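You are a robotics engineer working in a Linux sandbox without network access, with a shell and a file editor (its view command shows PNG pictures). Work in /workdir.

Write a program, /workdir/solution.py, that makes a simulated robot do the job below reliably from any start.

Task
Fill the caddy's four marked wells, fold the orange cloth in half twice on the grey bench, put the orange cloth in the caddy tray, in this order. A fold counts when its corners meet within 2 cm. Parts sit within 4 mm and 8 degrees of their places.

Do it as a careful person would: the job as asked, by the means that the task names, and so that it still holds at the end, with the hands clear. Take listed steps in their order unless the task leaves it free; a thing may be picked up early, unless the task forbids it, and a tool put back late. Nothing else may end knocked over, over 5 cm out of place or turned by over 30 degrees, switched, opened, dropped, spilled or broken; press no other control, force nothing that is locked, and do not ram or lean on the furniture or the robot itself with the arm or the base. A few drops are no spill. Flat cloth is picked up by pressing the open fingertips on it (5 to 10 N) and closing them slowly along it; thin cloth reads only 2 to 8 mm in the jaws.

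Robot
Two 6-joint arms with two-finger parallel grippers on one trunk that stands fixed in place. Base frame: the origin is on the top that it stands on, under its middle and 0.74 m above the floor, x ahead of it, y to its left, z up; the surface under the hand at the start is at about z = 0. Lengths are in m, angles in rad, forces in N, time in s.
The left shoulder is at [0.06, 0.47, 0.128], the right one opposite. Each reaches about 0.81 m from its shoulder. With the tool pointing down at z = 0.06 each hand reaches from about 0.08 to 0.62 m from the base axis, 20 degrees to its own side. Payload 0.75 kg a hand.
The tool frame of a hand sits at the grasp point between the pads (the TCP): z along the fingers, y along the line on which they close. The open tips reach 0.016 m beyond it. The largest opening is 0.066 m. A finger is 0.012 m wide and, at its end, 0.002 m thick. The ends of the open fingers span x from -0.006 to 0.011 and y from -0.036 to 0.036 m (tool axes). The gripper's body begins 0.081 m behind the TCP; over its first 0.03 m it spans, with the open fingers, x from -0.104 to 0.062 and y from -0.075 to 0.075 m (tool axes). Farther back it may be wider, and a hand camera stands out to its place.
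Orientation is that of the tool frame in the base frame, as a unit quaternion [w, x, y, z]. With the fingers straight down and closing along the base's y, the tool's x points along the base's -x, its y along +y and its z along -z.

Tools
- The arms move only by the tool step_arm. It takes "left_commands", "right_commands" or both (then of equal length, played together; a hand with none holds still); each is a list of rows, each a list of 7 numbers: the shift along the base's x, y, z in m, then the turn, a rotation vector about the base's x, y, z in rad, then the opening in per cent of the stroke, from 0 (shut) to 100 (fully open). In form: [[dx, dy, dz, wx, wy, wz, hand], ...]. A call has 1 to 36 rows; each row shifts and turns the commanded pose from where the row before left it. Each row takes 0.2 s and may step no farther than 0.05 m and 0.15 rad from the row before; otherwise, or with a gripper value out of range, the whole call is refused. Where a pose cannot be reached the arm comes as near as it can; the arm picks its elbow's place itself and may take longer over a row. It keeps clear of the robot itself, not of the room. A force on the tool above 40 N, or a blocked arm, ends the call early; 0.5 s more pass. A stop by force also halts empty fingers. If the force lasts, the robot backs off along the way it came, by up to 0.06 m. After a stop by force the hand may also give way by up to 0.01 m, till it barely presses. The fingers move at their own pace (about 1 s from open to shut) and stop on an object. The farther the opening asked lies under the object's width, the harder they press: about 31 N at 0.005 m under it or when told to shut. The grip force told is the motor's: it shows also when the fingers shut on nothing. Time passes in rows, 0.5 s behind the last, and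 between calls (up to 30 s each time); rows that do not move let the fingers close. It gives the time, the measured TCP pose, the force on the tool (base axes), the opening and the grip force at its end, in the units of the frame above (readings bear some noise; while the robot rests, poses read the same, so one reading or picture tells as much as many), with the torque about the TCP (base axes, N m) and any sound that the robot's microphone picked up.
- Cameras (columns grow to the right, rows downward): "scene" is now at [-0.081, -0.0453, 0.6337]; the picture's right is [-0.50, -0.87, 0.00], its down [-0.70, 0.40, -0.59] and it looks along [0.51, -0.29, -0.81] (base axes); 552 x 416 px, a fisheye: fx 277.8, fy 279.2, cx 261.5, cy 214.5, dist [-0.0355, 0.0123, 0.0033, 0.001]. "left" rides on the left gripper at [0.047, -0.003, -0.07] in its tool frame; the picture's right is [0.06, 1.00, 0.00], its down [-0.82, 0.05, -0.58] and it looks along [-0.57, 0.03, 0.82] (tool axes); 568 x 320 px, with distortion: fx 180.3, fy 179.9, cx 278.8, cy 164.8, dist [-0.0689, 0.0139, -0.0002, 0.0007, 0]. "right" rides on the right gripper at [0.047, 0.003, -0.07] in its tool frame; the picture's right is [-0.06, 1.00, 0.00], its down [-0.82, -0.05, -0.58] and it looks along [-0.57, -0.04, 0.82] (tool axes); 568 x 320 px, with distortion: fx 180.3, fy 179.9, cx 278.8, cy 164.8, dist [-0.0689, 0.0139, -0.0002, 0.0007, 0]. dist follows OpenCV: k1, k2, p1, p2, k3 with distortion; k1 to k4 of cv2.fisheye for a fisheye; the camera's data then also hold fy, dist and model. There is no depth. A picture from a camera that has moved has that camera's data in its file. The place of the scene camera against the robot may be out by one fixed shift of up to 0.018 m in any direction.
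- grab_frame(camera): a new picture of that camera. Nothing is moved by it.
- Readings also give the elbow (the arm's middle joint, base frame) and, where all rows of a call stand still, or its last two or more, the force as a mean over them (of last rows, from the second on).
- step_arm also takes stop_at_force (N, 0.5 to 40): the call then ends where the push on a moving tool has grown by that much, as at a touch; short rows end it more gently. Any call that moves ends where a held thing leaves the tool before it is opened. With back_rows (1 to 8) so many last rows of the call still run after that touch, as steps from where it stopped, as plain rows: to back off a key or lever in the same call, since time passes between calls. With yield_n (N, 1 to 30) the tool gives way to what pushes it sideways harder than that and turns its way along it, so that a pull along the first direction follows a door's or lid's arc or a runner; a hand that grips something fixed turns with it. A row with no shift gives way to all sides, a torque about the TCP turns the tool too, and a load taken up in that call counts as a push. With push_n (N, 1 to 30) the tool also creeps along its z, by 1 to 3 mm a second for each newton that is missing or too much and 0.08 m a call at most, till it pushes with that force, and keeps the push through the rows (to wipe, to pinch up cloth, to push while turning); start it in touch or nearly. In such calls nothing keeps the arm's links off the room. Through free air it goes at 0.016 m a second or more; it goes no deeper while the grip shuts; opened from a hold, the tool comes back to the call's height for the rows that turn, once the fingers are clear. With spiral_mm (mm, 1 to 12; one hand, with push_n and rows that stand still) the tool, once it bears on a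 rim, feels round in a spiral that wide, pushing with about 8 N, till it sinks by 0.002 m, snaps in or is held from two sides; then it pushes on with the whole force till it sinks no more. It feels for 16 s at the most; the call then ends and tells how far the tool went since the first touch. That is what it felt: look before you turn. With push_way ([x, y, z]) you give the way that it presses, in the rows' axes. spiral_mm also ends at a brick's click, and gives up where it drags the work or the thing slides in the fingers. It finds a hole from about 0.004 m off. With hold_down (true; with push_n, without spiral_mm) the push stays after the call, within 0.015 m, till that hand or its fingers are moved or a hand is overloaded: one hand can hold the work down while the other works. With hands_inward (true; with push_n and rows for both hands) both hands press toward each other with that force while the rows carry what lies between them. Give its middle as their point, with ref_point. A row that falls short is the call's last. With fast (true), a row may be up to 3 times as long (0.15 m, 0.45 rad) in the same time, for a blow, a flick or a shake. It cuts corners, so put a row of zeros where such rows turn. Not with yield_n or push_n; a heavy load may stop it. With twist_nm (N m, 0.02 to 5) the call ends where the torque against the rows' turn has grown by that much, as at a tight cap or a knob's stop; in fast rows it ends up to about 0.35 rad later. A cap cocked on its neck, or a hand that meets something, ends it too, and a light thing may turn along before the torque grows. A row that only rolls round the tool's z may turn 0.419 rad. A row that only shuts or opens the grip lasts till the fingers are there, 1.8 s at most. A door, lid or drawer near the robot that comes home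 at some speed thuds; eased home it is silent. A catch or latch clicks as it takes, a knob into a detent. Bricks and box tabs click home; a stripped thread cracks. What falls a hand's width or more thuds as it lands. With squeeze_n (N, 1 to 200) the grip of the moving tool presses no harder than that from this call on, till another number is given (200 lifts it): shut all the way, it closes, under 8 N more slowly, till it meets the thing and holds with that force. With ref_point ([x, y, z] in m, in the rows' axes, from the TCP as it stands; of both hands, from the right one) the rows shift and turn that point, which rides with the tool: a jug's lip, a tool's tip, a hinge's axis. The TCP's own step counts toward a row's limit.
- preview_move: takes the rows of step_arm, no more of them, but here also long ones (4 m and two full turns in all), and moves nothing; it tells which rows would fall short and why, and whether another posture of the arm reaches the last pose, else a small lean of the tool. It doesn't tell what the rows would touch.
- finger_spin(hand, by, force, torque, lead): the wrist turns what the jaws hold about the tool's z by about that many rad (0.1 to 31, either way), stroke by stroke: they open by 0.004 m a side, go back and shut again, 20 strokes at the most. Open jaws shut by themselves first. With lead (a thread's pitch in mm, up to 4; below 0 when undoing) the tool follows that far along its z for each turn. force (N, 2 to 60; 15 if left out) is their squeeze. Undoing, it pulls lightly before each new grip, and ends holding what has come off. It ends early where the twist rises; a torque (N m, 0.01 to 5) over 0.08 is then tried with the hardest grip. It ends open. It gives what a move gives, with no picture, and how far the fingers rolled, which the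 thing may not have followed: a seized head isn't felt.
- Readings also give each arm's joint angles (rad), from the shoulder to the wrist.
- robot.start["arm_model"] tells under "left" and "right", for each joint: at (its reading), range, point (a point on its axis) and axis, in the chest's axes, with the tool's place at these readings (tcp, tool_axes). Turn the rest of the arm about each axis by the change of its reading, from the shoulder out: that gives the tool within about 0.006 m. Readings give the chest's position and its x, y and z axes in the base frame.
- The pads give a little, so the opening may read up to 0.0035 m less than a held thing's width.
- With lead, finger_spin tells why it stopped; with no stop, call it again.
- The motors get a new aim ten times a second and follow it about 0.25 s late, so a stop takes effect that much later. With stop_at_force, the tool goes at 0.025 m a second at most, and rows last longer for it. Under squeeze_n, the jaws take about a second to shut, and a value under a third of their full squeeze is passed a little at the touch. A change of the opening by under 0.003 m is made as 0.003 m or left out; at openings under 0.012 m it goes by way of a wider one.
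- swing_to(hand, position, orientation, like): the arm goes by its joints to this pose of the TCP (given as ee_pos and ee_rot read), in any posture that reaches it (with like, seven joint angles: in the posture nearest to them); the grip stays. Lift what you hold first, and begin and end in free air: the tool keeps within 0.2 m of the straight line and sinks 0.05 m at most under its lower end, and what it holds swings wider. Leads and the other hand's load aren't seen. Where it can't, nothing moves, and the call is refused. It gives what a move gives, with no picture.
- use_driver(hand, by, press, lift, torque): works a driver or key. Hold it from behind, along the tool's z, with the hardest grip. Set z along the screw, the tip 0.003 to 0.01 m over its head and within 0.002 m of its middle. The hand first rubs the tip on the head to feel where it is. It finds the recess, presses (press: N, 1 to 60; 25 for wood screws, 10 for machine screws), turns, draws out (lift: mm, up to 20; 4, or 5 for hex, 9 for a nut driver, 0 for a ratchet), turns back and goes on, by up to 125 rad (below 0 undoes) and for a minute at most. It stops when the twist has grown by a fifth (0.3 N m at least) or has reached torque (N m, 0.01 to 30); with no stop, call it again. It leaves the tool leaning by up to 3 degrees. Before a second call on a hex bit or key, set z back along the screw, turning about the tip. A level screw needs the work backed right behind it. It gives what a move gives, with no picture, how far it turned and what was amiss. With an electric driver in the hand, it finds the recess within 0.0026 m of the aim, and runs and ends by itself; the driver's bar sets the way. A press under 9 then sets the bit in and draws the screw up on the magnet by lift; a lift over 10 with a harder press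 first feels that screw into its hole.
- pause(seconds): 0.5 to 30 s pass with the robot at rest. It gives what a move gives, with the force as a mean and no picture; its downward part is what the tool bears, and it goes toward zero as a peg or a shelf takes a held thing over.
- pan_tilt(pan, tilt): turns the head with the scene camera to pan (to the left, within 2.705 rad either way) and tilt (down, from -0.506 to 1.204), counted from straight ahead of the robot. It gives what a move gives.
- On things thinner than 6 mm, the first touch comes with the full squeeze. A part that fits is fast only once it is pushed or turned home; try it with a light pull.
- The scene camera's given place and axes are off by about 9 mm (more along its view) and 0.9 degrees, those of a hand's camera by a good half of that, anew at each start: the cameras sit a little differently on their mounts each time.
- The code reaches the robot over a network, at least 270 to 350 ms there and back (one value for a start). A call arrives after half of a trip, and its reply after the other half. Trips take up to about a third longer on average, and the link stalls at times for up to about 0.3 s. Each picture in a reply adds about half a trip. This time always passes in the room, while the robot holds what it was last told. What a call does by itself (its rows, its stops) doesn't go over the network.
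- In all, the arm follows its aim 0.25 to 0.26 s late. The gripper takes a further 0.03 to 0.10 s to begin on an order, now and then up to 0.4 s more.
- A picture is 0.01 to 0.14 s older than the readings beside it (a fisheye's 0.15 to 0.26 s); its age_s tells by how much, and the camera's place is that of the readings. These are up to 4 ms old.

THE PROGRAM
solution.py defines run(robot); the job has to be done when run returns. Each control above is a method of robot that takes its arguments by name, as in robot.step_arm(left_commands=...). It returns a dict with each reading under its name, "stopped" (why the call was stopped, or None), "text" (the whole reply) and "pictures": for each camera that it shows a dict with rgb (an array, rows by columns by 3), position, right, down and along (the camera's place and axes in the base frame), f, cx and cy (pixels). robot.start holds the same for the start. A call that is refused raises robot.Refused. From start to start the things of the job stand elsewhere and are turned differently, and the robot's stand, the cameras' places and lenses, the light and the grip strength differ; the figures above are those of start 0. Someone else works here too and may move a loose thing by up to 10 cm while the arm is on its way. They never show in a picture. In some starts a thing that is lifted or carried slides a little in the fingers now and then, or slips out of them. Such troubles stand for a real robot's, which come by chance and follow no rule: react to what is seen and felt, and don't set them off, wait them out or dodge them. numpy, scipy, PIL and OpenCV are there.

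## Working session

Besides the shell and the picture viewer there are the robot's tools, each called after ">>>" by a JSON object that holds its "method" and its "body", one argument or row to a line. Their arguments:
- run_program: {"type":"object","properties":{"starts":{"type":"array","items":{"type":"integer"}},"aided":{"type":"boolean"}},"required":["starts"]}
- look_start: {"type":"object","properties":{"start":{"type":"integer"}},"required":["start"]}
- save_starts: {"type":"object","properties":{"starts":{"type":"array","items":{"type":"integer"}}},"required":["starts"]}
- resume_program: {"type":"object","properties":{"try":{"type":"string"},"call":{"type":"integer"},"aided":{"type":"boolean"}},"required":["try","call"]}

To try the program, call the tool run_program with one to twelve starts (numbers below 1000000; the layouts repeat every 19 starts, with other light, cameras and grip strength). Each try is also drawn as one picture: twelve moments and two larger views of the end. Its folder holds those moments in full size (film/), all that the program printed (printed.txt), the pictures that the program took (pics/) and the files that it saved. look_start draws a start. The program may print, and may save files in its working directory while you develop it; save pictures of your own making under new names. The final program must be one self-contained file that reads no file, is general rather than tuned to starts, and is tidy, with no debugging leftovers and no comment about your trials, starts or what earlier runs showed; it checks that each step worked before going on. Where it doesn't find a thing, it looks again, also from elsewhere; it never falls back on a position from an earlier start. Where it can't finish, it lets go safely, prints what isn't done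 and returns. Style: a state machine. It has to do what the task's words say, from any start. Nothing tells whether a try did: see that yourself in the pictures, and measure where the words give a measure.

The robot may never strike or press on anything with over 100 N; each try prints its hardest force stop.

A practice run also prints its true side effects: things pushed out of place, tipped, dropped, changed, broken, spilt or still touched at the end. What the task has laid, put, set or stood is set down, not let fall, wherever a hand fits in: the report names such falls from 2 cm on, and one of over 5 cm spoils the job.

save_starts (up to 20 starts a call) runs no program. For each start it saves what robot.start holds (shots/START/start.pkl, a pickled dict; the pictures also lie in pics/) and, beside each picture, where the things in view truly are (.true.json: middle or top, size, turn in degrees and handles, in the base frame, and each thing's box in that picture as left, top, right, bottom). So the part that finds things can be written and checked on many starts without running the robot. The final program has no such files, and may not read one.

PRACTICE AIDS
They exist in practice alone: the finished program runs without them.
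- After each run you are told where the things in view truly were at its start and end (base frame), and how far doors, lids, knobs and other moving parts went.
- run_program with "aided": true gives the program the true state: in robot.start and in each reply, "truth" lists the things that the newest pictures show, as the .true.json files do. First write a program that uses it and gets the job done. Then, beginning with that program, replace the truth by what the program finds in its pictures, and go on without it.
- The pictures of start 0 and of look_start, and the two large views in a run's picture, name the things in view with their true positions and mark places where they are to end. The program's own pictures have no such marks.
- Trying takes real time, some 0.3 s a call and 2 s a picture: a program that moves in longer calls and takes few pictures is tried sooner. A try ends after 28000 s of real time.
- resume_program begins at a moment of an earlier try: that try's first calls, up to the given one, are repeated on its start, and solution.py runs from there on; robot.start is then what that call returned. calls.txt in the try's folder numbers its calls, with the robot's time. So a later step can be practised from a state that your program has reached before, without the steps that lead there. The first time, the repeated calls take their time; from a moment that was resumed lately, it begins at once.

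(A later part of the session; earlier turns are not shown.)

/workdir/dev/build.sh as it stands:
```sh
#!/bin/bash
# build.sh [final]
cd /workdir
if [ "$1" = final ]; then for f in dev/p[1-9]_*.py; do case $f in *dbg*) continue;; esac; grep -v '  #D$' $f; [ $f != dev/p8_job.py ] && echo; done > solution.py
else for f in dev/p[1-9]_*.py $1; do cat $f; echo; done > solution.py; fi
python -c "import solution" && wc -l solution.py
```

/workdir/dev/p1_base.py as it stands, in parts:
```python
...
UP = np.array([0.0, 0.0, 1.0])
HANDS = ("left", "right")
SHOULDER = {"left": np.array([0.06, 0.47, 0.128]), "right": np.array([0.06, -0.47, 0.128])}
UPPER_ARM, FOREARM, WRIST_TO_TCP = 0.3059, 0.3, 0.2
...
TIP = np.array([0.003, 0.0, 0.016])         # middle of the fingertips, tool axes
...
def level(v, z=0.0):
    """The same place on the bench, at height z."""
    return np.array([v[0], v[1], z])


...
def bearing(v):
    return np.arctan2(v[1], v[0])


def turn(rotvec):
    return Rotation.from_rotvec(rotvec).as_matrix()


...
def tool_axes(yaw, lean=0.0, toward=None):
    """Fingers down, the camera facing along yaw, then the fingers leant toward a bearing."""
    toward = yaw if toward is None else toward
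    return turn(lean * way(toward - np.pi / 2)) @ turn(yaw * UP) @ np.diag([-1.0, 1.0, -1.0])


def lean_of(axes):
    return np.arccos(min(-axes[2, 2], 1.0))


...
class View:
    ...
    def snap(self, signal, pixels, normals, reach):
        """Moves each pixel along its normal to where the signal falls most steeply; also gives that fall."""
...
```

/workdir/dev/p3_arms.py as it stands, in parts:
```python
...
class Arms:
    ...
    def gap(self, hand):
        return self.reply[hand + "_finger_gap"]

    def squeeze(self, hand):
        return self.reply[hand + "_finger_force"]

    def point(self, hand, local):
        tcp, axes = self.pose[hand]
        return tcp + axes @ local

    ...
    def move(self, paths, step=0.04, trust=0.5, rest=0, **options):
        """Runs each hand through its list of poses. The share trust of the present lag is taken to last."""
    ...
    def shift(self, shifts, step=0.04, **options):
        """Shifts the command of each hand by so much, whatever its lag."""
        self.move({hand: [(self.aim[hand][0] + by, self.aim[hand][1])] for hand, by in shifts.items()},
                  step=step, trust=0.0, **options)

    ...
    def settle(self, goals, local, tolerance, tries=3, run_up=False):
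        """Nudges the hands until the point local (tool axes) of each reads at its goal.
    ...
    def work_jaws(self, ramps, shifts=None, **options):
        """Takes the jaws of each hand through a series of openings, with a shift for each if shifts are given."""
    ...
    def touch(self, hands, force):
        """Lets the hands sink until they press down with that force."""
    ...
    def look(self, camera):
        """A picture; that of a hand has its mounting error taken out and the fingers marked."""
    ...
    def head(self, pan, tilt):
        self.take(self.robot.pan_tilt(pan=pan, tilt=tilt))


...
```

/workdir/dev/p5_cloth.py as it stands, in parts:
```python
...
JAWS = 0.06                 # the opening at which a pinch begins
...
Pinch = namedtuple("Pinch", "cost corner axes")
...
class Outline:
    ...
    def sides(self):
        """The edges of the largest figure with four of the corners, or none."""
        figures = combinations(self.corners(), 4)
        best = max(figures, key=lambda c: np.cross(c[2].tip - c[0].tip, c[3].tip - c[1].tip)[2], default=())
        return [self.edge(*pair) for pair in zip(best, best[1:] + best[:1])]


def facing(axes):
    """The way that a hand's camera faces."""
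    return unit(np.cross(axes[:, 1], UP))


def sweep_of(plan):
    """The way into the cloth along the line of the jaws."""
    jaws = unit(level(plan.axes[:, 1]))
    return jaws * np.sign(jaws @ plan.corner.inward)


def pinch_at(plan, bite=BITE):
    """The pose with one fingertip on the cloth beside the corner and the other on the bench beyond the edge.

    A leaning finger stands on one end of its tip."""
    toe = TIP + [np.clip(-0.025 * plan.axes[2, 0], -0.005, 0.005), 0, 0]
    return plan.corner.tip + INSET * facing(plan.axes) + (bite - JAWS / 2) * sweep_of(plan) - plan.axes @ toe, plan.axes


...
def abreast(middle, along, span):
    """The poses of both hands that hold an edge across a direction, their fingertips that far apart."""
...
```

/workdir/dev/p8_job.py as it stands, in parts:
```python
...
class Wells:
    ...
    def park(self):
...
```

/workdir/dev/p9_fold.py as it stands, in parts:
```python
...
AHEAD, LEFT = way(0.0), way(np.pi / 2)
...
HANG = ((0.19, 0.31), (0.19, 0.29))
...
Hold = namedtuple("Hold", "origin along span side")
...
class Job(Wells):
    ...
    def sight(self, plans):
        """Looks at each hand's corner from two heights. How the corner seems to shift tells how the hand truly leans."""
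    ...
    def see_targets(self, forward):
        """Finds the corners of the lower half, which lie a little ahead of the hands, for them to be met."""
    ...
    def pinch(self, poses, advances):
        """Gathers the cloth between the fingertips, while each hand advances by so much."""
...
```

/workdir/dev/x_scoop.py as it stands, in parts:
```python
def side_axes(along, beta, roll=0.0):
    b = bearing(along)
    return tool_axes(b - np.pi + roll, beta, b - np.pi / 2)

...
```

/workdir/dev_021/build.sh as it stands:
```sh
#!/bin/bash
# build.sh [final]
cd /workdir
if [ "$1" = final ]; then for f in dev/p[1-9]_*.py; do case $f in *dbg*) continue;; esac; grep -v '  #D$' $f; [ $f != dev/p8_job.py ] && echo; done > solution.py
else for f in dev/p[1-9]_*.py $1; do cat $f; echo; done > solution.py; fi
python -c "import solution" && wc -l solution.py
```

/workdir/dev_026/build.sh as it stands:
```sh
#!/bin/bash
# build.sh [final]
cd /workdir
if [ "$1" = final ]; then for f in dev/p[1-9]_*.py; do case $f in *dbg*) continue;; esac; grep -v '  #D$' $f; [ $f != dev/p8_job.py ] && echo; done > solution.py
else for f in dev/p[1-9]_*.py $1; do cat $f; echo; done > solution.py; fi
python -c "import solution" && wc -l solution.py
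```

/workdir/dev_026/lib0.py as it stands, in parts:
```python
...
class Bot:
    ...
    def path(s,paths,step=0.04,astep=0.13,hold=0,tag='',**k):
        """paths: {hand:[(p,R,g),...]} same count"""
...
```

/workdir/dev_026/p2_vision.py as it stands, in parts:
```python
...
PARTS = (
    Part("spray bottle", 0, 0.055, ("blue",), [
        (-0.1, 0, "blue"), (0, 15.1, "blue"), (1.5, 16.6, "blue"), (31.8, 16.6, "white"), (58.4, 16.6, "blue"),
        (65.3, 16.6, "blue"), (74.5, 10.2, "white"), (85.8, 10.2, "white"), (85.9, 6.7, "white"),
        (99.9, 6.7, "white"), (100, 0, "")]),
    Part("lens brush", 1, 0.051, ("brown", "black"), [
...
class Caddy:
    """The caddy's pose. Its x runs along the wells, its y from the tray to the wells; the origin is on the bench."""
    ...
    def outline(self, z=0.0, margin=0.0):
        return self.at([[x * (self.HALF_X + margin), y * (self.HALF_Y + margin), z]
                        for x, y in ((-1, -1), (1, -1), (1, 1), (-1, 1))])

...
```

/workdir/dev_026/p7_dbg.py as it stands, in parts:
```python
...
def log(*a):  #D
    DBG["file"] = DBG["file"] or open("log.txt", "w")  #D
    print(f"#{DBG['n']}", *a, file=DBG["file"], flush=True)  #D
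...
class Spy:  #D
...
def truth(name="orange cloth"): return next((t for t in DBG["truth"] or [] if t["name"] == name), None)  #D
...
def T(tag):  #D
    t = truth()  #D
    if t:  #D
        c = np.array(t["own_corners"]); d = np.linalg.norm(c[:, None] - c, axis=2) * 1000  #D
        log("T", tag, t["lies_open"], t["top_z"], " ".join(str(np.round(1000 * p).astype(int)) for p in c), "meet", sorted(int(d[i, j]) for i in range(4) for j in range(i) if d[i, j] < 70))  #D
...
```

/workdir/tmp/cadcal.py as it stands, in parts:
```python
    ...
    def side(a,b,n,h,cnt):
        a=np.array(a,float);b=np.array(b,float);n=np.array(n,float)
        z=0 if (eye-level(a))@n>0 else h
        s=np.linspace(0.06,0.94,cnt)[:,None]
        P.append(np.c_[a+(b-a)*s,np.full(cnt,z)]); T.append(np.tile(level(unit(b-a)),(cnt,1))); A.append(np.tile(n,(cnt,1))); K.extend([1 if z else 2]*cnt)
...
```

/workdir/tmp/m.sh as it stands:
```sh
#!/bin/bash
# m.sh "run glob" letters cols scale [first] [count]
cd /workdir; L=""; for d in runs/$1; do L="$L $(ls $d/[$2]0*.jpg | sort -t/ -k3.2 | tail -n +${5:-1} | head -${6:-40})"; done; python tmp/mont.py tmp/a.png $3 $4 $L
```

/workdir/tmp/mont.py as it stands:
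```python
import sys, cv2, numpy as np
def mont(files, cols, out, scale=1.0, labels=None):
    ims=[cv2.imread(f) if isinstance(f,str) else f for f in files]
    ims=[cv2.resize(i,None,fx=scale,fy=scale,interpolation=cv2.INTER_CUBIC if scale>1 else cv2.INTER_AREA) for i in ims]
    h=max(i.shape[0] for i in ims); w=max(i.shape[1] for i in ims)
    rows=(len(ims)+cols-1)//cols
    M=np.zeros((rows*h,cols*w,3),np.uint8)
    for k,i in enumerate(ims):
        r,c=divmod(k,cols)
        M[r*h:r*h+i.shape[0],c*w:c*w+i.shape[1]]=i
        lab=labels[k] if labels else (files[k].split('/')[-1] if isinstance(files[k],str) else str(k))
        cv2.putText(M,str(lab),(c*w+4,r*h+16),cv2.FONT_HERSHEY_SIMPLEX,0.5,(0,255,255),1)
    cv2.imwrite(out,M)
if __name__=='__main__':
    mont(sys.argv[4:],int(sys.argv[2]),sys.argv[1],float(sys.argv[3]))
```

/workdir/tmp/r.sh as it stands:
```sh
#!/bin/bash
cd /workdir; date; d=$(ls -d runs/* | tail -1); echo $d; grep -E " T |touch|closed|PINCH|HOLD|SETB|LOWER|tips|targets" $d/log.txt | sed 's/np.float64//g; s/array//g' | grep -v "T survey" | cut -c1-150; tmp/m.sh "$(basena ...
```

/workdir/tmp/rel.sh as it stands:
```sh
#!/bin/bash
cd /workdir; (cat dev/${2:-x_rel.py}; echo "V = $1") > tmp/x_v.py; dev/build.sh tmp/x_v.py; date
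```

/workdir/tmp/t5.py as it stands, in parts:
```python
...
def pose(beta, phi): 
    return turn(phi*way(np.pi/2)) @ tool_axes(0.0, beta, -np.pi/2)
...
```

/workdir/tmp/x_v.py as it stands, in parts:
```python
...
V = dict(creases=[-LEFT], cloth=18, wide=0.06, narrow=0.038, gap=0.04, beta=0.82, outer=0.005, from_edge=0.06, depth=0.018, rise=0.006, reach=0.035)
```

View /workdir/tmp/a.png

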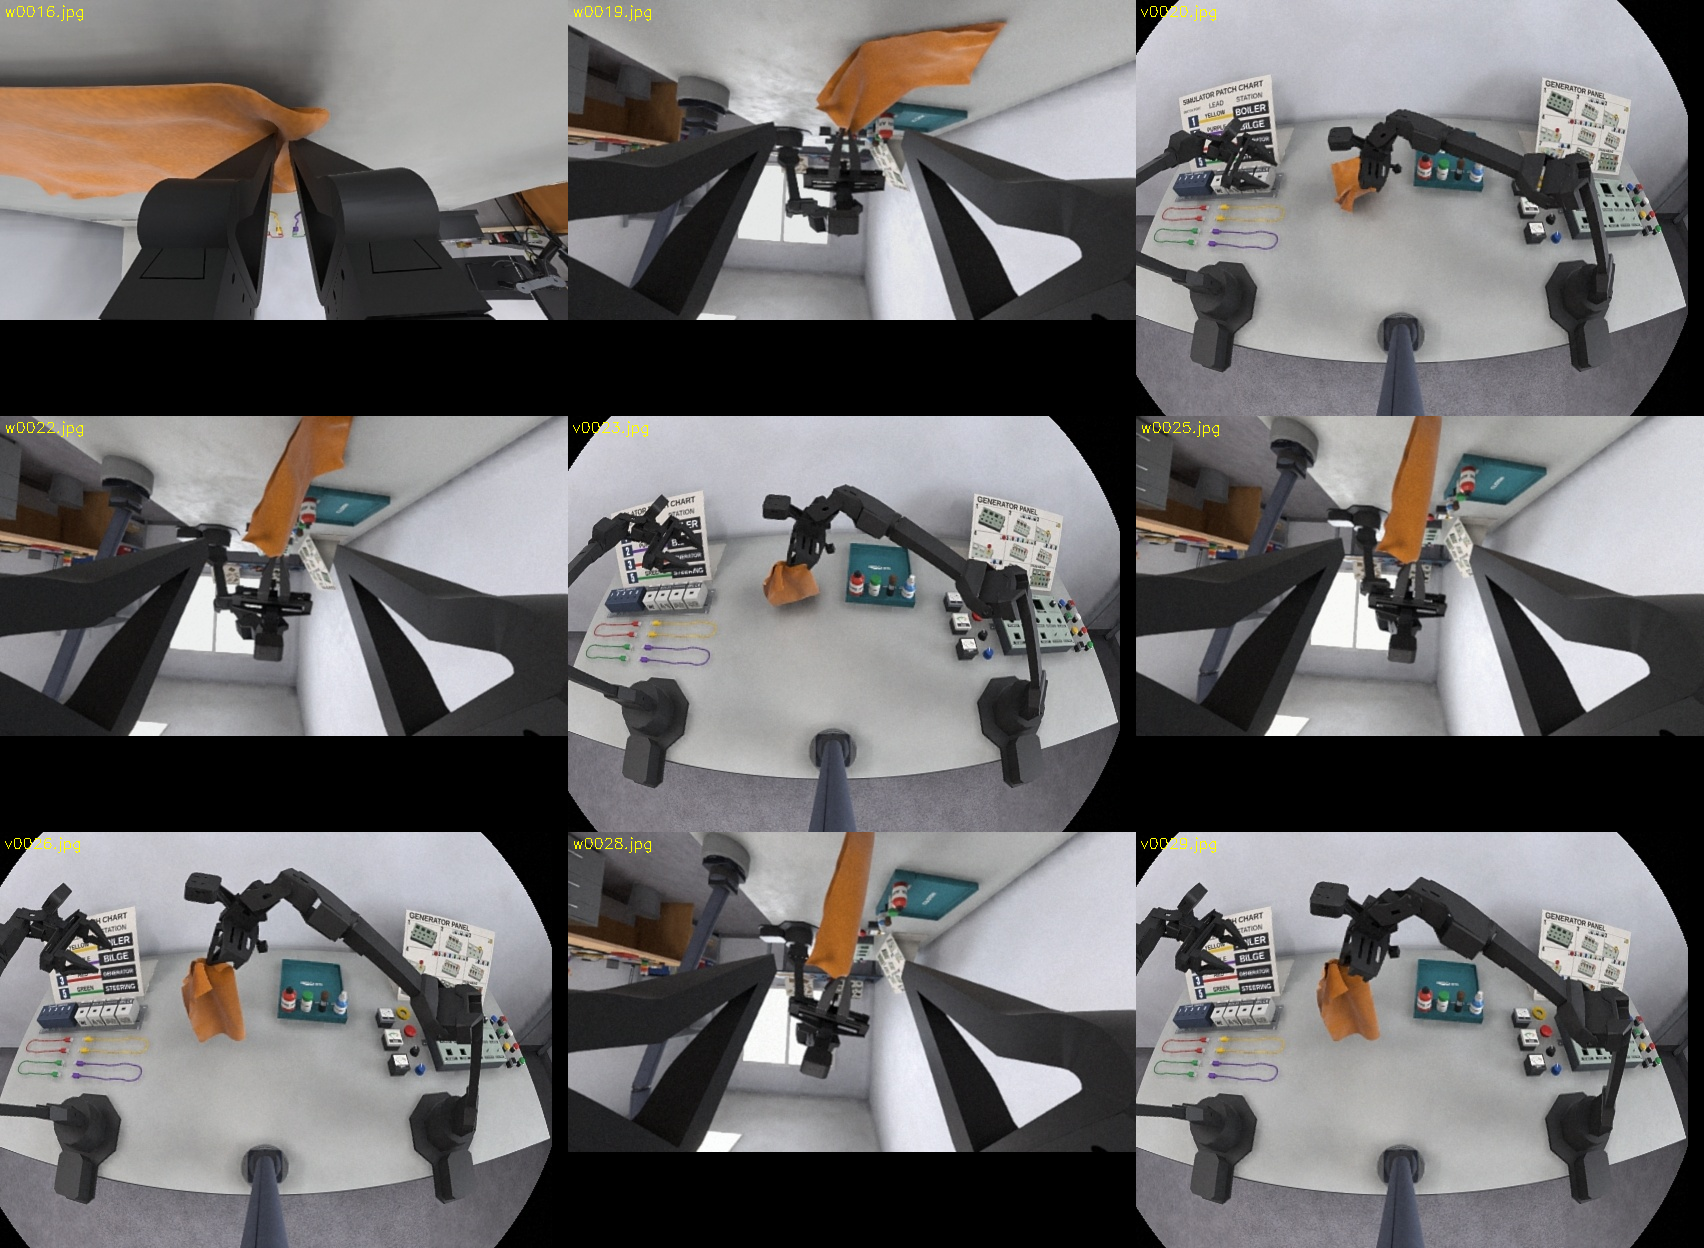

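```bash
cd /workdir; tail -32 runs/051_start7/log.txt | cut -c1-400
```

```text
#13 TRUTH 0.49 [0.252 0.206 0.003 0.251 0.205 0.001 0.526 0.214 0.006 0.52  0.213 0.011]
#13 corner right 0.8 0.78 [0.2506 0.0813 0.    ] off [-11.   9.   0.] vis -0.2 used -0.2 true (1, array([  0, 124,   1]))
#13 T before 0.49 0.018 [252 206   3] [251 205   1] [526 214   6] [520 213  11] meet [2, 7]
#14    move left [0.2918 0.2181 0.0343] lag [-11.3   4.   28.3] [ 3.  20.5 21.6] F [2.9, -3.7, -5.2] 0.0399 0.1
#14    move right [0.2863 0.1457 0.0247] lag [ -9.4 -11.   21.7] [ 0.1 -0.1  0.2] F [-5.8, -11.7, 0.8] 0.0601 0.0
#14    settle [array([ 11.3,  -4. , -28.3]), array([  9.4,  11. , -21.7])]
#15    move left [0.2991 0.2155 0.0158] lag [-18.2   6.5  46.5] [ 3.  20.3 21.4] F [-4.3, 5.0, 2.5] 0.0399 0.1
#15    move right [0.2935 0.1541 0.008 ] lag [-11.9 -15.2  27. ] [-0.  -0.1  0.1] F [-6.6, -12.9, 1.3] 0.0601 0.0
#15 t: 501.0
left_ee_pos: [0.2809, 0.222, 0.0623]
left_ee_rot: [0.357, 0.895, 0.255, -0.08]
left_wrist_force: [-4.3, 5.0, 2.5]
left_ft_torque: [-0.07, 0.17, -0.27]
left_finger_gap: 0.0399
left_finger_force: 0.1
left_joint angles: [0.485, -0.065, 0.0, 2.473, 1.197, 0.677, -3.061]
left_elbow: [0.0948, 0.451, 0.431]
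left hand out of reach, approached as far as the arm can: row 2 (row 2: joint 6 at its end (1 is at the shoulder); short by 0.008 m and 0.017 rad)
right_ee_pos: [0.2816, 0.1389, 0.035]
right_ee_rot: [-0.213, 0.686, -0.66, -0.218]
right_wrist_force: [-6.6, -12.9, 1.3]
right_ft_torque: [0.03, -0.07, 0.02]
right_finger_gap: 0.0601
right_finger_force: 0.0
right_joint angles: [1.143, 0.806, 0.0, 1.087, 0.4, 0.721, -0.698]
right_elbow: [0.167, -0.236, 0.2931]
left joints allow a turn about the tool's z of: [0.0, -6.109]
right joints allow a turn about the tool's z of: [3.665, -2.269]
chest position: [-0.0, 0.0, 0.1279]
chest axes: [[1.0, 0.0, 0.0], [0.0, 1.0, 0.0], [0.0, 0.0, 1.0]]
head pan, tilt: [0.002, 1.002]
#15 SETBACK the arm fell short of its aim
```

```bash
cd /workdir; cat > tmp/jv.py <<'E'
import sys; sys.path.insert(0,'/workdir')
src=open('/workdir/dev/p1_base.py').read(); exec(src)
np.set_printoptions(precision=2, suppress=True)
def joints(hand, point, axes):
    wrist = point - WRIST_TO_TCP * axes[:, 2] - SHOULDER[hand]
    reach = np.linalg.norm(wrist)
    slope = np.arctan2(np.hypot(wrist[0], wrist[1]), wrist[2])
    fore = slope + np.arccos((FOREARM ** 2 + reach ** 2 - UPPER_ARM ** 2) / (2 * FOREARM * reach))
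    m = (turn(bearing(wrist) * UP) @ turn([0, fore, 0])).T @ axes
    return np.array([reach, np.arctan2(m[1, 2], m[0, 2]), lean_of(-m), np.arctan2(m[2, 1], -m[2, 0])])
if __name__ == '__main__':
    w,x,y,z=[0.357, 0.895, 0.255, -0.08]
    print(joints('left',np.array([0.2809, 0.222, 0.0623]),Rotation.from_quat([x,y,z,w]).as_matrix()))
    for y in (0.08,0.14,0.2):
      for x,z,b,r in [(0.2,0.02,.82,0),(0.3,0.02,.82,0),(0.33,0.18,1.2,1.2),(0.19,0.3,1.2,1.5),(0.34,0.215,1.2,1.6),(0.47,0.11,1.2,1.6),(0.385,0.09,1.0,0.9),(0.5,0.02,0.82,np.pi),(0.42,0.02,0.82,np.pi),(0.42,0.02,0.82,2.6)]:
        print(y,x,z,b,round(r,2),joints('left',np.array([x,y,z]),tool_axes(r,b,-np.pi/2)))
E
python tmp/jv.py
```

```text
[ 0.25 -1.19  0.68  3.06]
0.08 0.2 0.02 0.82 0 [ 0.28 -2.    0.41  0.84]
0.08 0.3 0.02 0.82 0 [ 0.34 -1.54  0.54  0.55]
0.08 0.33 0.18 1.2 1.2 [ 0.36 -1.59  0.84 -0.72]
0.08 0.19 0.3 1.2 1.5 [ 0.34 -1.18  0.57 -1.73]
0.08 0.34 0.215 1.2 1.6 [ 0.38 -1.47  0.86 -1.29]
0.08 0.47 0.11 1.2 1.6 [ 0.46 -1.49  0.99 -1.12]
0.08 0.385 0.09 1.0 0.9 [ 0.4  -1.4   0.78 -0.47]
0.08 0.5 0.02 0.82 3.14 [ 0.5  -1.01  0.86 -3.02]
0.08 0.42 0.02 0.82 3.14 [ 0.44 -1.18  0.71 -2.85]
0.08 0.42 0.02 0.82 2.6 [ 0.44 -1.18  0.71 -2.31]
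0.14 0.2 0.02 0.82 0 [ 0.23 -1.97  0.5   0.93]
0.14 0.3 0.02 0.82 0 [ 0.3  -1.54  0.62  0.69]
0.14 0.33 0.18 1.2 1.2 [ 0.33 -1.52  0.97 -0.69]
0.14 0.19 0.3 1.2 1.5 [ 0.31 -1.18  0.74 -1.69]
0.14 0.34 0.215 1.2 1.6 [ 0.35 -1.43  0.99 -1.24]
0.14 0.47 0.11 1.2 1.6 [ 0.44 -1.45  1.09 -1.04]
0.14 0.385 0.09 1.0 0.9 [ 0.37 -1.38  0.88 -0.37]
0.14 0.5 0.02 0.82 3.14 [ 0.48 -1.04  0.9  -2.88]
0.14 0.42 0.02 0.82 3.14 [ 0.41 -1.2   0.77 -2.71]
0.14 0.42 0.02 0.82 2.6 [ 0.41 -1.2   0.77 -2.17]
0.2 0.2 0.02 0.82 0 [ 0.19 -1.84  0.6   0.98]
0.2 0.3 0.02 0.82 0 [ 0.27 -1.46  0.71  0.78]
0.2 0.33 0.18 1.2 1.2 [ 0.31 -1.43  1.12 -0.65]
0.2 0.19 0.3 1.2 1.5 [ 0.29 -1.18  1.01 -1.64]
0.2 0.34 0.215 1.2 1.6 [ 0.33 -1.36  1.15 -1.19]
0.2 0.47 0.11 1.2 1.6 [ 0.42 -1.39  1.19 -0.99]
0.2 0.385 0.09 1.0 0.9 [ 0.35 -1.31  0.98 -0.3 ]
0.2 0.5 0.02 0.82 3.14 [ 0.46 -1.04  0.96 -2.76]
0.2 0.42 0.02 0.82 3.14 [ 0.38 -1.18  0.85 -2.6 ]
0.2 0.42 0.02 0.82 2.6 [ 0.38 -1.18  0.85 -2.06]
```

```bash
cd /workdir; sed -i 's/tool_axes(b - np.pi + roll, beta/tool_axes(b + roll, beta/' dev/x_scoop.py
tmp/rel.sh "dict(creases=[-LEFT], cloth=18, wide=0.06, narrow=0.038, gap=0.04, beta=0.82, outer=0.005, from_edge=0.06, depth=0.018, rise=0.006, reach=0.035)" x_scoop.py; sed -i 's#^cd /workdir; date; d=#cd /workdir; rm -f tmp/a.png; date; d=#' tmp/r.sh
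```

```text
2080 solution.py
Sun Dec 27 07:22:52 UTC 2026
```

>>> {"method": "resume_program", "body": {
  "try": "031_start7",
  "call": 251,
  "aided": true
}}

```text
start 7: the program ran to its end; ended at 510 s after 22 calls; force stops 1, the hardest at 40 N; side effects: kit cloth is still touched; picture: runs/052_start7/film.png
truly, at the start (base frame, m): teal caddy middle [0.529, -0.148, 0.014], turned 85.0 degrees; small spray bottle middle [0.457, 0.096, 0.05], turned 63.0 degrees; lens brush middle [0.273, -0.11, 0.048], turned 42.0 degrees; swab tube middle [0.235, -0.026, 0.04], turned -132.0 degrees; air duster can middle [0.123, -0.139, 0.05], turned 26.0 degrees; orange cloth middle [0.307, 0.12, 0.019], its own corners [[0.244, 0.206, 0.03], [0.286, 0.12, 0.001], [0.255, 0.084, 0.006], [0.375, 0.183, 0.001]], 26% lying open; grey bench top [0.341, -0.025, 0.0], turned -90.0 degrees; caddy tray top [0.557, -0.151, 0.004], turned 85.0 degrees; white panel meter middle [0.326, -0.36, 0.021], turned -90.0 degrees; black panel meter middle [0.246, -0.36, 0.021], turned -90.0 degrees; grey panel meter middle [0.406, -0.36, 0.021], turned -90.0 degrees; yellow patch lead middle [0.326, 0.434, 0.003]; purple patch lead middle [0.238, 0.434, 0.003]; black pointer knob middle [0.298, -0.438, 0.01], turned -90.0 degrees; red mushroom head middle [0.364, -0.438, 0.013], turned -90.0 degrees; blue pointer knob middle [0.237, -0.438, 0.01], turned -90.0 degrees
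truly, at the end (base frame, m): teal caddy middle [0.528, -0.149, 0.014], turned 84.0 degrees; small spray bottle middle [0.423, -0.214, 0.054], turned 43.0 degrees; lens brush middle [0.428, -0.163, 0.052], turned 48.0 degrees; swab tube middle [0.433, -0.117, 0.044], turned -123.0 degrees; air duster can middle [0.437, -0.067, 0.054], turned 7.0 degrees; orange cloth middle [0.387, 0.149, 0.004], its own corners [[0.253, 0.204, 0.001], [0.256, 0.205, 0.001], [0.524, 0.213, 0.006], [0.518, 0.212, 0.01]], 48% lying open; grey bench top [0.341, -0.025, 0.0], turned -90.0 degrees; caddy tray top [0.556, -0.151, 0.004], turned 84.0 degrees; yellow patch lead middle [0.326, 0.434, 0.003]; purple patch lead middle [0.238, 0.434, 0.003]; yellow network plug middle [0.305, 0.569, 0.007], turned 0.0 degrees; yellow network plug middle [0.347, 0.569, 0.007], turned 0.0 degrees; purple network plug middle [0.259, 0.569, 0.007], turned 0.0 degrees; purple network plug middle [0.217, 0.569, 0.007], turned 0.0 degrees; red network plug middle [0.305, 0.651, 0.007], turned -180.0 degrees; red network plug middle [0.347, 0.651, 0.007], turned -180.0 degrees
```

```bash
cd /workdir; tmp/r.sh w
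```

```text
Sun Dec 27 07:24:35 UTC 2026
runs/052_start7
#13 T before 0.49 0.018 [252 206   3] [251 205   1] [526 214   6] [520 213  11] meet [2, 7]
#17   tips [ 0.296   0.2201 -0.0031] [0.2867 0.1507 0.0007] [0.438, 0.134, 0.0, 2.461, 1.47, 0.696, -0.78]
#19 T arched 0.48 0.019 [252 204   1] [255 205   1] [524 213   6] [518 212  10] meet [3, 7]
#22 SETBACK stopped in row 4 (left hand): the force on the tool passed its limit at 40 N (the readings are from after the stop); the commanded pose is
```

View /workdir/tmp/a.png

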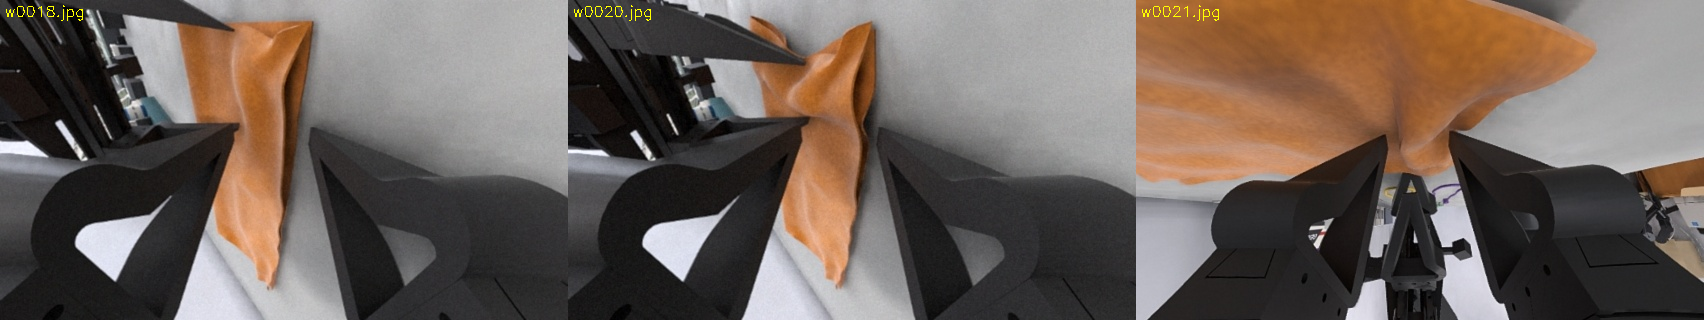

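```bash
cd /workdir; python - <<'E'
import cv2,numpy as np
a=[cv2.resize(cv2.imread(f'runs/052_start7/w00{n}.jpg')[0:220,160:400],None,fx=3.5,fy=3.5,interpolation=cv2.INTER_CUBIC) for n in (18,20)]
cv2.imwrite('tmp/a.png',np.hstack(a))
E
tail -12 runs/052_start7/log.txt | cut -c1-250
```

```text
#15    move left [0.296  0.2188 0.0296] lag [ 2.9 -2.2  5. ] [ 0.9 -0.5  0.4] F [1.6, 0.4, 4.7] 0.0399 0.0
#15    move right [0.2873 0.1429 0.0213] lag [-1.1  3.   2.6] [ 0.2 -0.5  0.2] F [0.5, 1.4, 4.3] 0.0601 0.1
#15    settle [array([-1.6,  1.3, -0.3]), array([-0.1, -0.6,  0.8])]
#16    grip left 0.0399 0.1 [0.2991 0.2168 0.0243] [1.9, 1.3, 4.1]
#16    grip right 0.0601 0.1 [0.2867 0.1472 0.0185] [0.6, 2.7, 6.5]
#17    grip left 0.0391 0.0 [0.2991 0.2174 0.0231] [-1.6, 1.6, 3.7]
#17    grip right 0.0601 0.1 [0.2868 0.1476 0.0183] [-0.7, -2.0, 9.4]
#17   tips [ 0.296   0.2201 -0.0031] [0.2867 0.1507 0.0007] [0.438, 0.134, 0.0, 2.461, 1.47, 0.696, -0.78]
#19    grip right 0.0365 0.0 [0.2925 0.1504 0.0181] [-4.2, -8.1, 10.2]
#19 T arched 0.48 0.019 [252 204   1] [255 205   1] [524 213   6] [518 212  10] meet [3, 7]
#22 STOP stopped in row 4 (left hand): the force on the tool passed its limit at 40 N (the readings are from after the stop); the commanded pose is now the measured one
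#22 SETBACK stopped in row 4 (left hand): the force on the tool passed its limit at 40 N (the readings are from after the stop); the commanded pose is now the measured one
```

View /workdir/tmp/a.png

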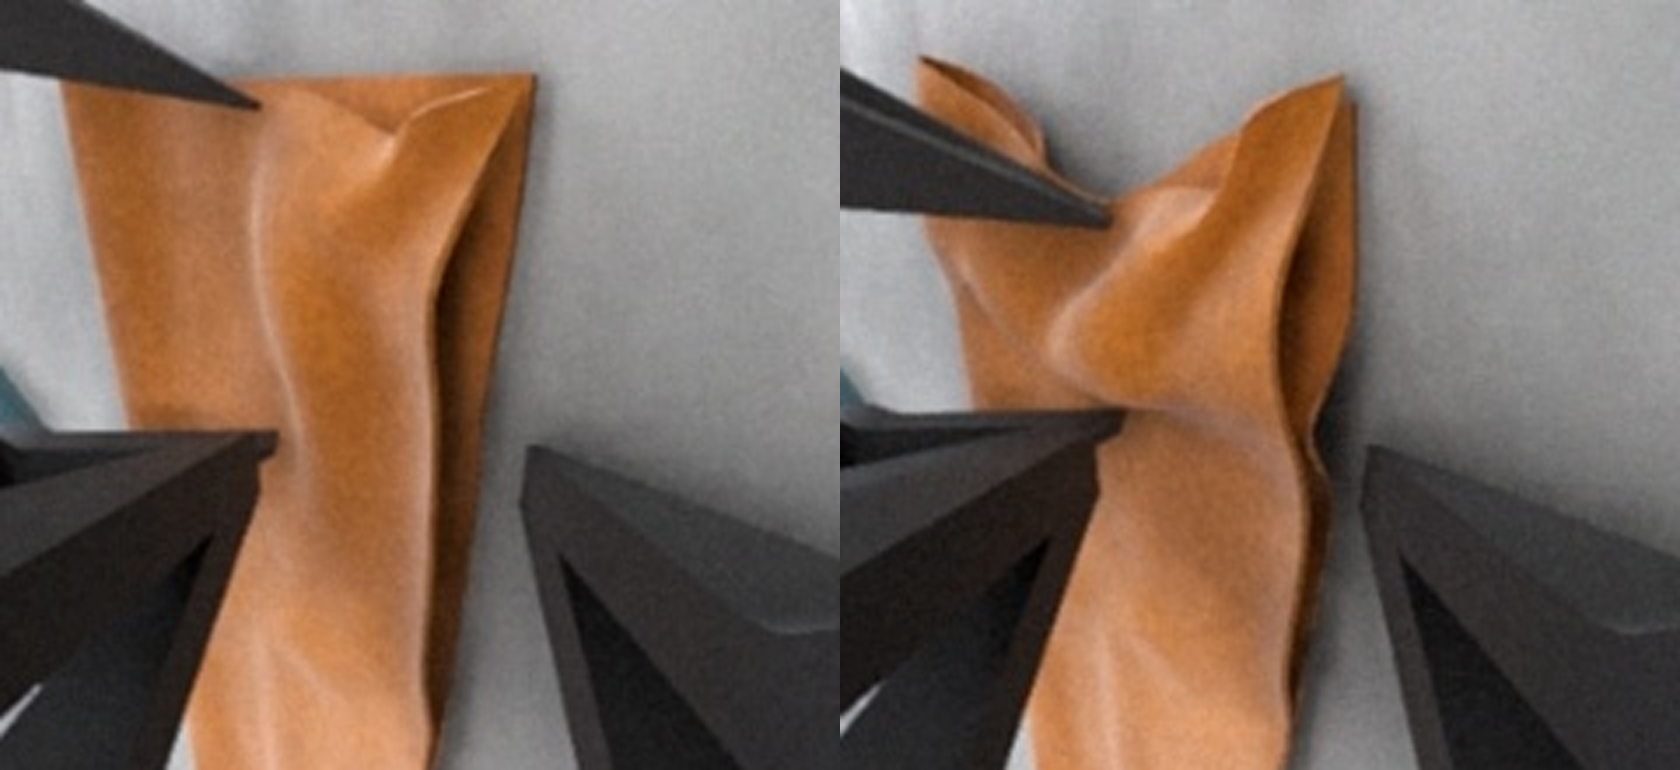

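```bash
cd /workdir; grep -E " T |LOWER|targets|tips|PINCH" runs/042_start7/log.txt | sed 's/np.float64//g; s/array//g' | cut -c1-170; tmp/m.sh '042_start7' w 3 1 >/dev/null; grep -E " T |LOWER|targets|tips|PINCH" runs/043_start7/log.txt | sed 's/np.float64//g; s/array//g'| cut -c1-170
```

```text
#7 T survey 0.49 0.018 [252 206   3] [251 205   1] [526 214   6] [520 213  11] meet [2, 7]
#16 T survey 0.5 0.017 [177 167   3] [177 167   1] [453 183   5] [448 182  10] meet [2, 7]
#22 T before 0.5 0.017 [177 167   3] [177 167   1] [453 183   5] [448 182  10] meet [2, 7]
#28 T peeled 0.43 0.044 [225 171  40] [225 163  28] [458 183   5] [452 183  10] meet [7, 14]
#28 PINCH 70 {'left': (0.025315387540848597), 'right': (0.02650948145439931)}
#30 T hang 0.07 0.307 [195 163 304] [195 155 292] [203 167  40] [205 166  45] meet [5, 14]
#32 T trail 0.06 0.286 [193 165 282] [193 157 270] [197 162  18] [200 161  23] meet [5, 14]
#33 T trail 0.07 0.268 [247 167 255] [247 158 244] [238 145   2] [251 143   1] meet [13, 14]
#34 T trail 0.15 0.232 [337 164 226] [336 155 214] [254 147   1] [272 149   2] meet [15, 18]
#35 T trail 0.32 0.14 [436 165 136] [435 156 124] [262 147   6] [275 152   4] meet [14, 15]
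#36 T trail 0.35 0.129 [469 164 123] [469 155 111] [281 150   5] [293 155   3] meet [13, 15]
#39 T short 0.28 0.069 [362 164  66] [362 156  54] [279 148   6] [291 153   3] meet [13, 14]
#41 LOWER 120 [((0.46), (2, ([ 7, 10,  6]))), ((0.5), (2, ([-18, 128,   6])))]
#44 T down 0.24 0.039 [299 139  34] [301 130  22] [278 149   6] [290 155   3] meet [13, 15, 33, 33, 36, 36]
#44   tips [([0.3025, 0.1182, 0.0213]), ([0.3168, 0.0507, 0.0237])] [0.0027, 0.0034]
#45 T wiped 0.25 0.026 [275 137  20] [284 131   5] [278 149   1] [290 156   1] meet [13, 18, 19, 22, 26, 30]
#48 T FOLD2 0.25 0.026 [276 137  20] [284 131   5] [278 149   1] [290 156   1] meet [13, 18, 19, 22, 26, 30]
#7 T survey 0.49 0.018 [252 206   3] [251 205   1] [526 214   6] [520 213  11] meet [2, 7]
#13 T before 0.49 0.018 [252 206   3] [251 205   1] [526 214   6] [520 213  11] meet [2, 7]
#19 T peeled 0.39 0.046 [312 214  33] [314 207  27] [520 219   5] [514 218  10] meet [7, 9]
#19 PINCH 67 {'left': (0.02627393850405649), 'right': (0.031729185079417)}
#20 T hang 0.08 0.311 [193 211 298] [195 204 291] [189 216  40] [194 221  56] meet [10, 17]
#21 T short 0.28 0.074 [360 210  62] [362 203  55] [284 182   3] [304 195   3] meet [10, 23]
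#23 LOWER 133 [((0.04), (3, ([-2,  0,  3]))), ((0.48), (2, ([-26, 120,   3])))]
#25 T down 0.26 0.042 [341 197  30] [344 189  23] [283 182   4] [303 196   3] meet [11, 24, 46, 46, 64, 65]
#25   tips [([0.3429, 0.1694, 0.0215]), ([0.3445, 0.1023, 0.0211])] [0.0034, 0.0084]
#26 T wiped 0.27 0.028 [308 196  16] [310 190   7] [283 182   1] [303 197   1] meet [11, 11, 15, 25, 28, 32]
#29 T FOLD2 0.27 0.027 [308 196  16] [310 190   7] [283 182   1] [303 197   1] meet [11, 11, 15, 25, 28, 32]
```

View /workdir/tmp/a.png

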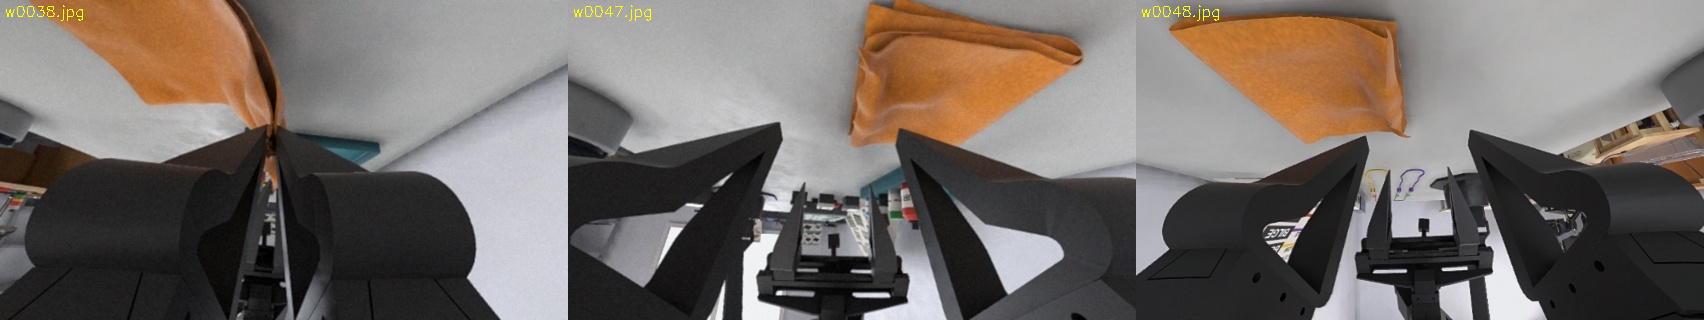

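```bash
cd /workdir; cat > dev/x_d.py <<'E'
class X(Job):
    def begin(self):
        self.park(); self.arms.head(0.0, 1.0); self.arms.look("scene")
        c, t = np.array(truth("teal caddy")["centre"]), np.array(truth("caddy tray")["top"])
        self.caddy = Caddy(level(c), turn((bearing(c - t) - np.pi / 2) * UP)); self.seated = set(PARTS)
        self.creases = V.get("creases", []); self.tries["cloth"] = V.get("cloth", 7); self.tries["setback"] = 9
        return self.survey_cloth

    def pics(self, *names):
        for h in names: snap(self.arms.look(h), "w")

    def go(self, stations, step, **options):
        origin, along, span, _ = self.hold
        paths = {hand: [] for hand in HANDS}
        for d, h, *pitch in stations:
            R = turn(-sum(pitch) * np.cross(UP, along))
            for hand, (p, axes) in abreast(origin + d * along + h * UP, along, span).items():
                paths[hand].append((p + axes @ TIP - R @ axes @ TIP, R @ axes))
        self.arms.move(paths, step, **options)

    def judge_strip(self):
        arms = self.arms
        end = min(self.outline.sides(), key=lambda side: side.out[0])
        poses = abreast(end.middle, AHEAD, 0.085)
        self.plans = {hand: Pinch(0.0, corner, poses[hand][1]) for hand, corner in zip(HANDS, (end.left, end.right))}
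        plans = self.sight(self.plans)
        T("before")
        bite = V["bite"]
        self.pinch({hand: (p + V.get("inset", 0.0) * facing(a), a) for hand, plan in plans.items() for p, a in [pinch_at(plan, bite)]},
                   {hand: JAWS / 2 * sweep_of(plan) - V.get("pull", 0.0) * facing(plan.axes) for hand, plan in plans.items()})
        T("pinched"); self.pics("left")
        spots = {hand: level(arms.point(hand, TIP)) for hand in HANDS}
        self.insets = {hand: (spots[hand] - plan.corner.tip) @ facing(plan.axes) for hand, plan in plans.items()}
        arms.shift({hand: 0.035 * UP + 0.02 * sweep_of(plan) for hand, plan in plans.items()}, 0.015)
        span = np.linalg.norm(spots["left"] - spots["right"])
        T("peeled"); log("PINCH", round(1000 * span), self.insets, [(arms.gap(h), arms.squeeze(h)) for h in HANDS], [arms.point(h, TIP) for h in HANDS])
        self.hold = Hold(self.lane * LEFT, AHEAD, span + V.get("slack", 0.0), 1)
        self.go([(0.33, 0.18)], 0.025)
        self.go(HANG, 0.035, rest=6); T("hang")
        for i, part in enumerate(V["ways"]):
            self.go(part, 0.02, rest=1); T("way%d" % i); log("  tips", [arms.point(h, TIP) for h in HANDS])
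            if part[-1][1] < 0.02:
                arms.touch(HANDS, 6); T("pressed"); self.pics("left")
                arms.aim.update({hand: arms.pose[hand] for hand in HANDS})
        self.pics("left")
        c = np.array(truth()["own_corners"]); low = level(c[np.argsort(c[:, 2])[:2]].mean(0))
        try: self.see_targets(-AHEAD)
        except Setback as e: log("SETB", e)
        middle = low - (self.insets["left"] + span / 2 + V.get("inward", 0.0)) * LEFT
        self.hold = Hold(middle, AHEAD, span, 1)
        u, fw, pitch = V["unroll"], -self.hold.along, V.get("pitch", 0.0)
        self.go([(u - V.get("back", 0.0), 0.045, pitch), (u, V.get("low", 0.018), pitch)], 0.01, trust=1.0)
        arms.settle({hand: arms.aim[hand][0] for hand in HANDS}, np.zeros(3), np.array([0.002, 0.002, 0.004]))
        T("down"); log("  tips", [arms.point(h, TIP) for h in HANDS]); self.pics("left")
        if pitch:
            up = np.cos(pitch) * -fw + np.sin(pitch) * UP
            arms.work_jaws({hand: np.linspace(0.01, 0.03, 3) for hand in HANDS}, {hand: np.tile(0.005 * up, (3, 1)) for hand in HANDS})
            T("opened")
            arms.shift({h: 0.04 * fw for h in HANDS}, 0.01)
        else:
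            arms.work_jaws({hand: np.linspace(0.01, 0.06, 6) for hand in HANDS}, {hand: np.tile(0.005 * fw, (6, 1)) for hand in HANDS})
        T("opened")
        arms.shift({h: 0.06 * UP for h in HANDS}, 0.03); T("FOLD2")
        self.pics("left", "right")
        return None
def run(robot):
    x = X(Spy(robot)); x.run(x.begin)
E
tmp/rel.sh "dict(creases=[-LEFT], cloth=18, bite=0.033, unroll=0.026, ways=[[(0.19,0.27),(0.24,0.24),(0.32,0.2),(0.42,0.12),(0.48,0.05),(0.5,0.012)], [(0.47,0.056),(0.435,0.088),(0.39,0.1),(0.345,0.088),(0.33,0.055)]])" x_d.py
```

```text
2035 solution.py
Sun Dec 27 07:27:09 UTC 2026
```

>>> {"method": "resume_program", "body": {
  "try": "031_start7",
  "call": 251,
  "aided": true
}}

```text
start 7: the program ran to its end; ended at 539 s after 38 calls; force stops 0; side effects: none; picture: runs/053_start7/film.png
truly, at the start (base frame, m): teal caddy middle [0.529, -0.148, 0.014], turned 85.0 degrees; small spray bottle middle [0.457, 0.096, 0.05], turned 63.0 degrees; lens brush middle [0.273, -0.11, 0.048], turned 42.0 degrees; swab tube middle [0.235, -0.026, 0.04], turned -132.0 degrees; air duster can middle [0.123, -0.139, 0.05], turned 26.0 degrees; orange cloth middle [0.307, 0.12, 0.019], its own corners [[0.244, 0.206, 0.03], [0.286, 0.12, 0.001], [0.255, 0.084, 0.006], [0.375, 0.183, 0.001]], 26% lying open; grey bench top [0.341, -0.025, 0.0], turned -90.0 degrees; caddy tray top [0.557, -0.151, 0.004], turned 85.0 degrees; white panel meter middle [0.326, -0.36, 0.021], turned -90.0 degrees; black panel meter middle [0.246, -0.36, 0.021], turned -90.0 degrees; grey panel meter middle [0.406, -0.36, 0.021], turned -90.0 degrees; yellow patch lead middle [0.326, 0.434, 0.003]; purple patch lead middle [0.238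, 0.434, 0.003]; black pointer knob middle [0.298, -0.438, 0.01], turned -90.0 degrees; red mushroom head middle [0.364, -0.438, 0.013], turned -90.0 degrees; blue pointer knob middle [0.237, -0.438, 0.01], turned -90.0 degrees
truly, at the end (base frame, m): teal caddy middle [0.528, -0.149, 0.014], turned 84.0 degrees; small spray bottle middle [0.423, -0.214, 0.054], turned 43.0 degrees; lens brush middle [0.428, -0.163, 0.052], turned 48.0 degrees; swab tube middle [0.433, -0.117, 0.044], turned -123.0 degrees; air duster can middle [0.437, -0.067, 0.054], turned 7.0 degrees; orange cloth middle [0.303, 0.115, 0.007], its own corners [[0.242, 0.169, 0.018], [0.248, 0.166, 0.011], [0.23, 0.167, 0.001], [0.247, 0.18, 0.001]], 25% lying open; grey bench top [0.341, -0.025, 0.0], turned -90.0 degrees; caddy tray top [0.556, -0.151, 0.004], turned 84.0 degrees; purple patch lead middle [0.238, 0.434, 0.003]; yellow patch lead middle [0.326, 0.434, 0.003]; purple network plug middle [0.259, 0.569, 0.007], turned 0.0 degrees; purple network plug middle [0.217, 0.569, 0.007], turned 0.0 degrees; yellow network plug middle [0.305, 0.569, 0.007], turned 0.0 degrees; yellow network plug middle [0.347, 0.569, 0.007], turned 0.0 degrees; black panel meter middle [0.246, -0.36, 0.021], turned -90.0 degrees; white panel meter middle [0.326, -0.36, 0.021], turned -90.0 degrees
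```

```bash
cd /workdir; tmp/r.sh w
```

```text
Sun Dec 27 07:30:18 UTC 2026
runs/053_start7
#13 T before 0.49 0.018 [252 206   3] [251 205   1] [526 214   6] [520 213  11] meet [2, 7]
#17 touch left [-0.6 -0.  -0.2]
#17 touch right [-5.2 -1.8  3.6]
#18 closed left [-2.5 25.4  2.3] 0.0032
#18 closed right [ -8.3 -23.7   5.6] 0.0063
#18 T pinched 0.44 0.021 [277 203  13] [278 196   6] [520 216   5] [515 216  10] meet [7, 9]
#20 T peeled 0.43 0.042 [295 209  35] [295 202  28] [527 216   5] [521 215  11] meet [8, 9]
#20 PINCH 67 {'left': (0.02639420569723731), 'right': (0.0324783452798839)} [(0.0032, 32.8), (0.0034, 33.0)] [([0.2956, 0.1867, 0.0253]), ([0.2965, 0.
#22 T hang 0.07 0.31 [194 193 304] [195 186 296] [206 219  49] [212 213  54] meet [9, 10]
#23 T way0 0.44 0.036 [495 192  23] [495 185  16] [256 167   6] [274 177   3] meet [9, 20]
#23   tips [([0.4953, 0.1691, 0.0133]), ([0.4999, 0.0996, 0.0216])]
#26 T pressed 0.44 0.024 [499 189  14] [500 182   7] [260 171   5] [276 180   3] meet [9, 18]
#28 T way1 0.29 0.069 [329 193  62] [330 186  55] [239 171   6] [256 181   3] meet [9, 19]
#28   tips [([0.3301, 0.1701, 0.0523]), ([0.3285, 0.0975, 0.0317])]
#31 LOWER 131 [((0.04), (3, ([-1,  2,  3]))), ((0.4), (2, ([-11, 123,   6])))]
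#33 T down 0.24 0.035 [273 173  26] [274 166  19] [236 170   1] [254 182   1] meet [9, 21, 31, 32, 42, 44]
#33   tips [([0.2742, 0.1505, 0.0169]), ([0.2733, 0.0826, 0.02  ])]
#35 T opened 0.24 0.027 [245 168  21] [249 163  12] [231 167   1] [248 181   1] meet [11, 21, 21, 22, 24, 24]
#36 T FOLD2 0.25 0.03 [242 169  18] [248 166  11] [230 167   1] [247 180   1] meet [9, 17, 20, 20, 20, 21]
```

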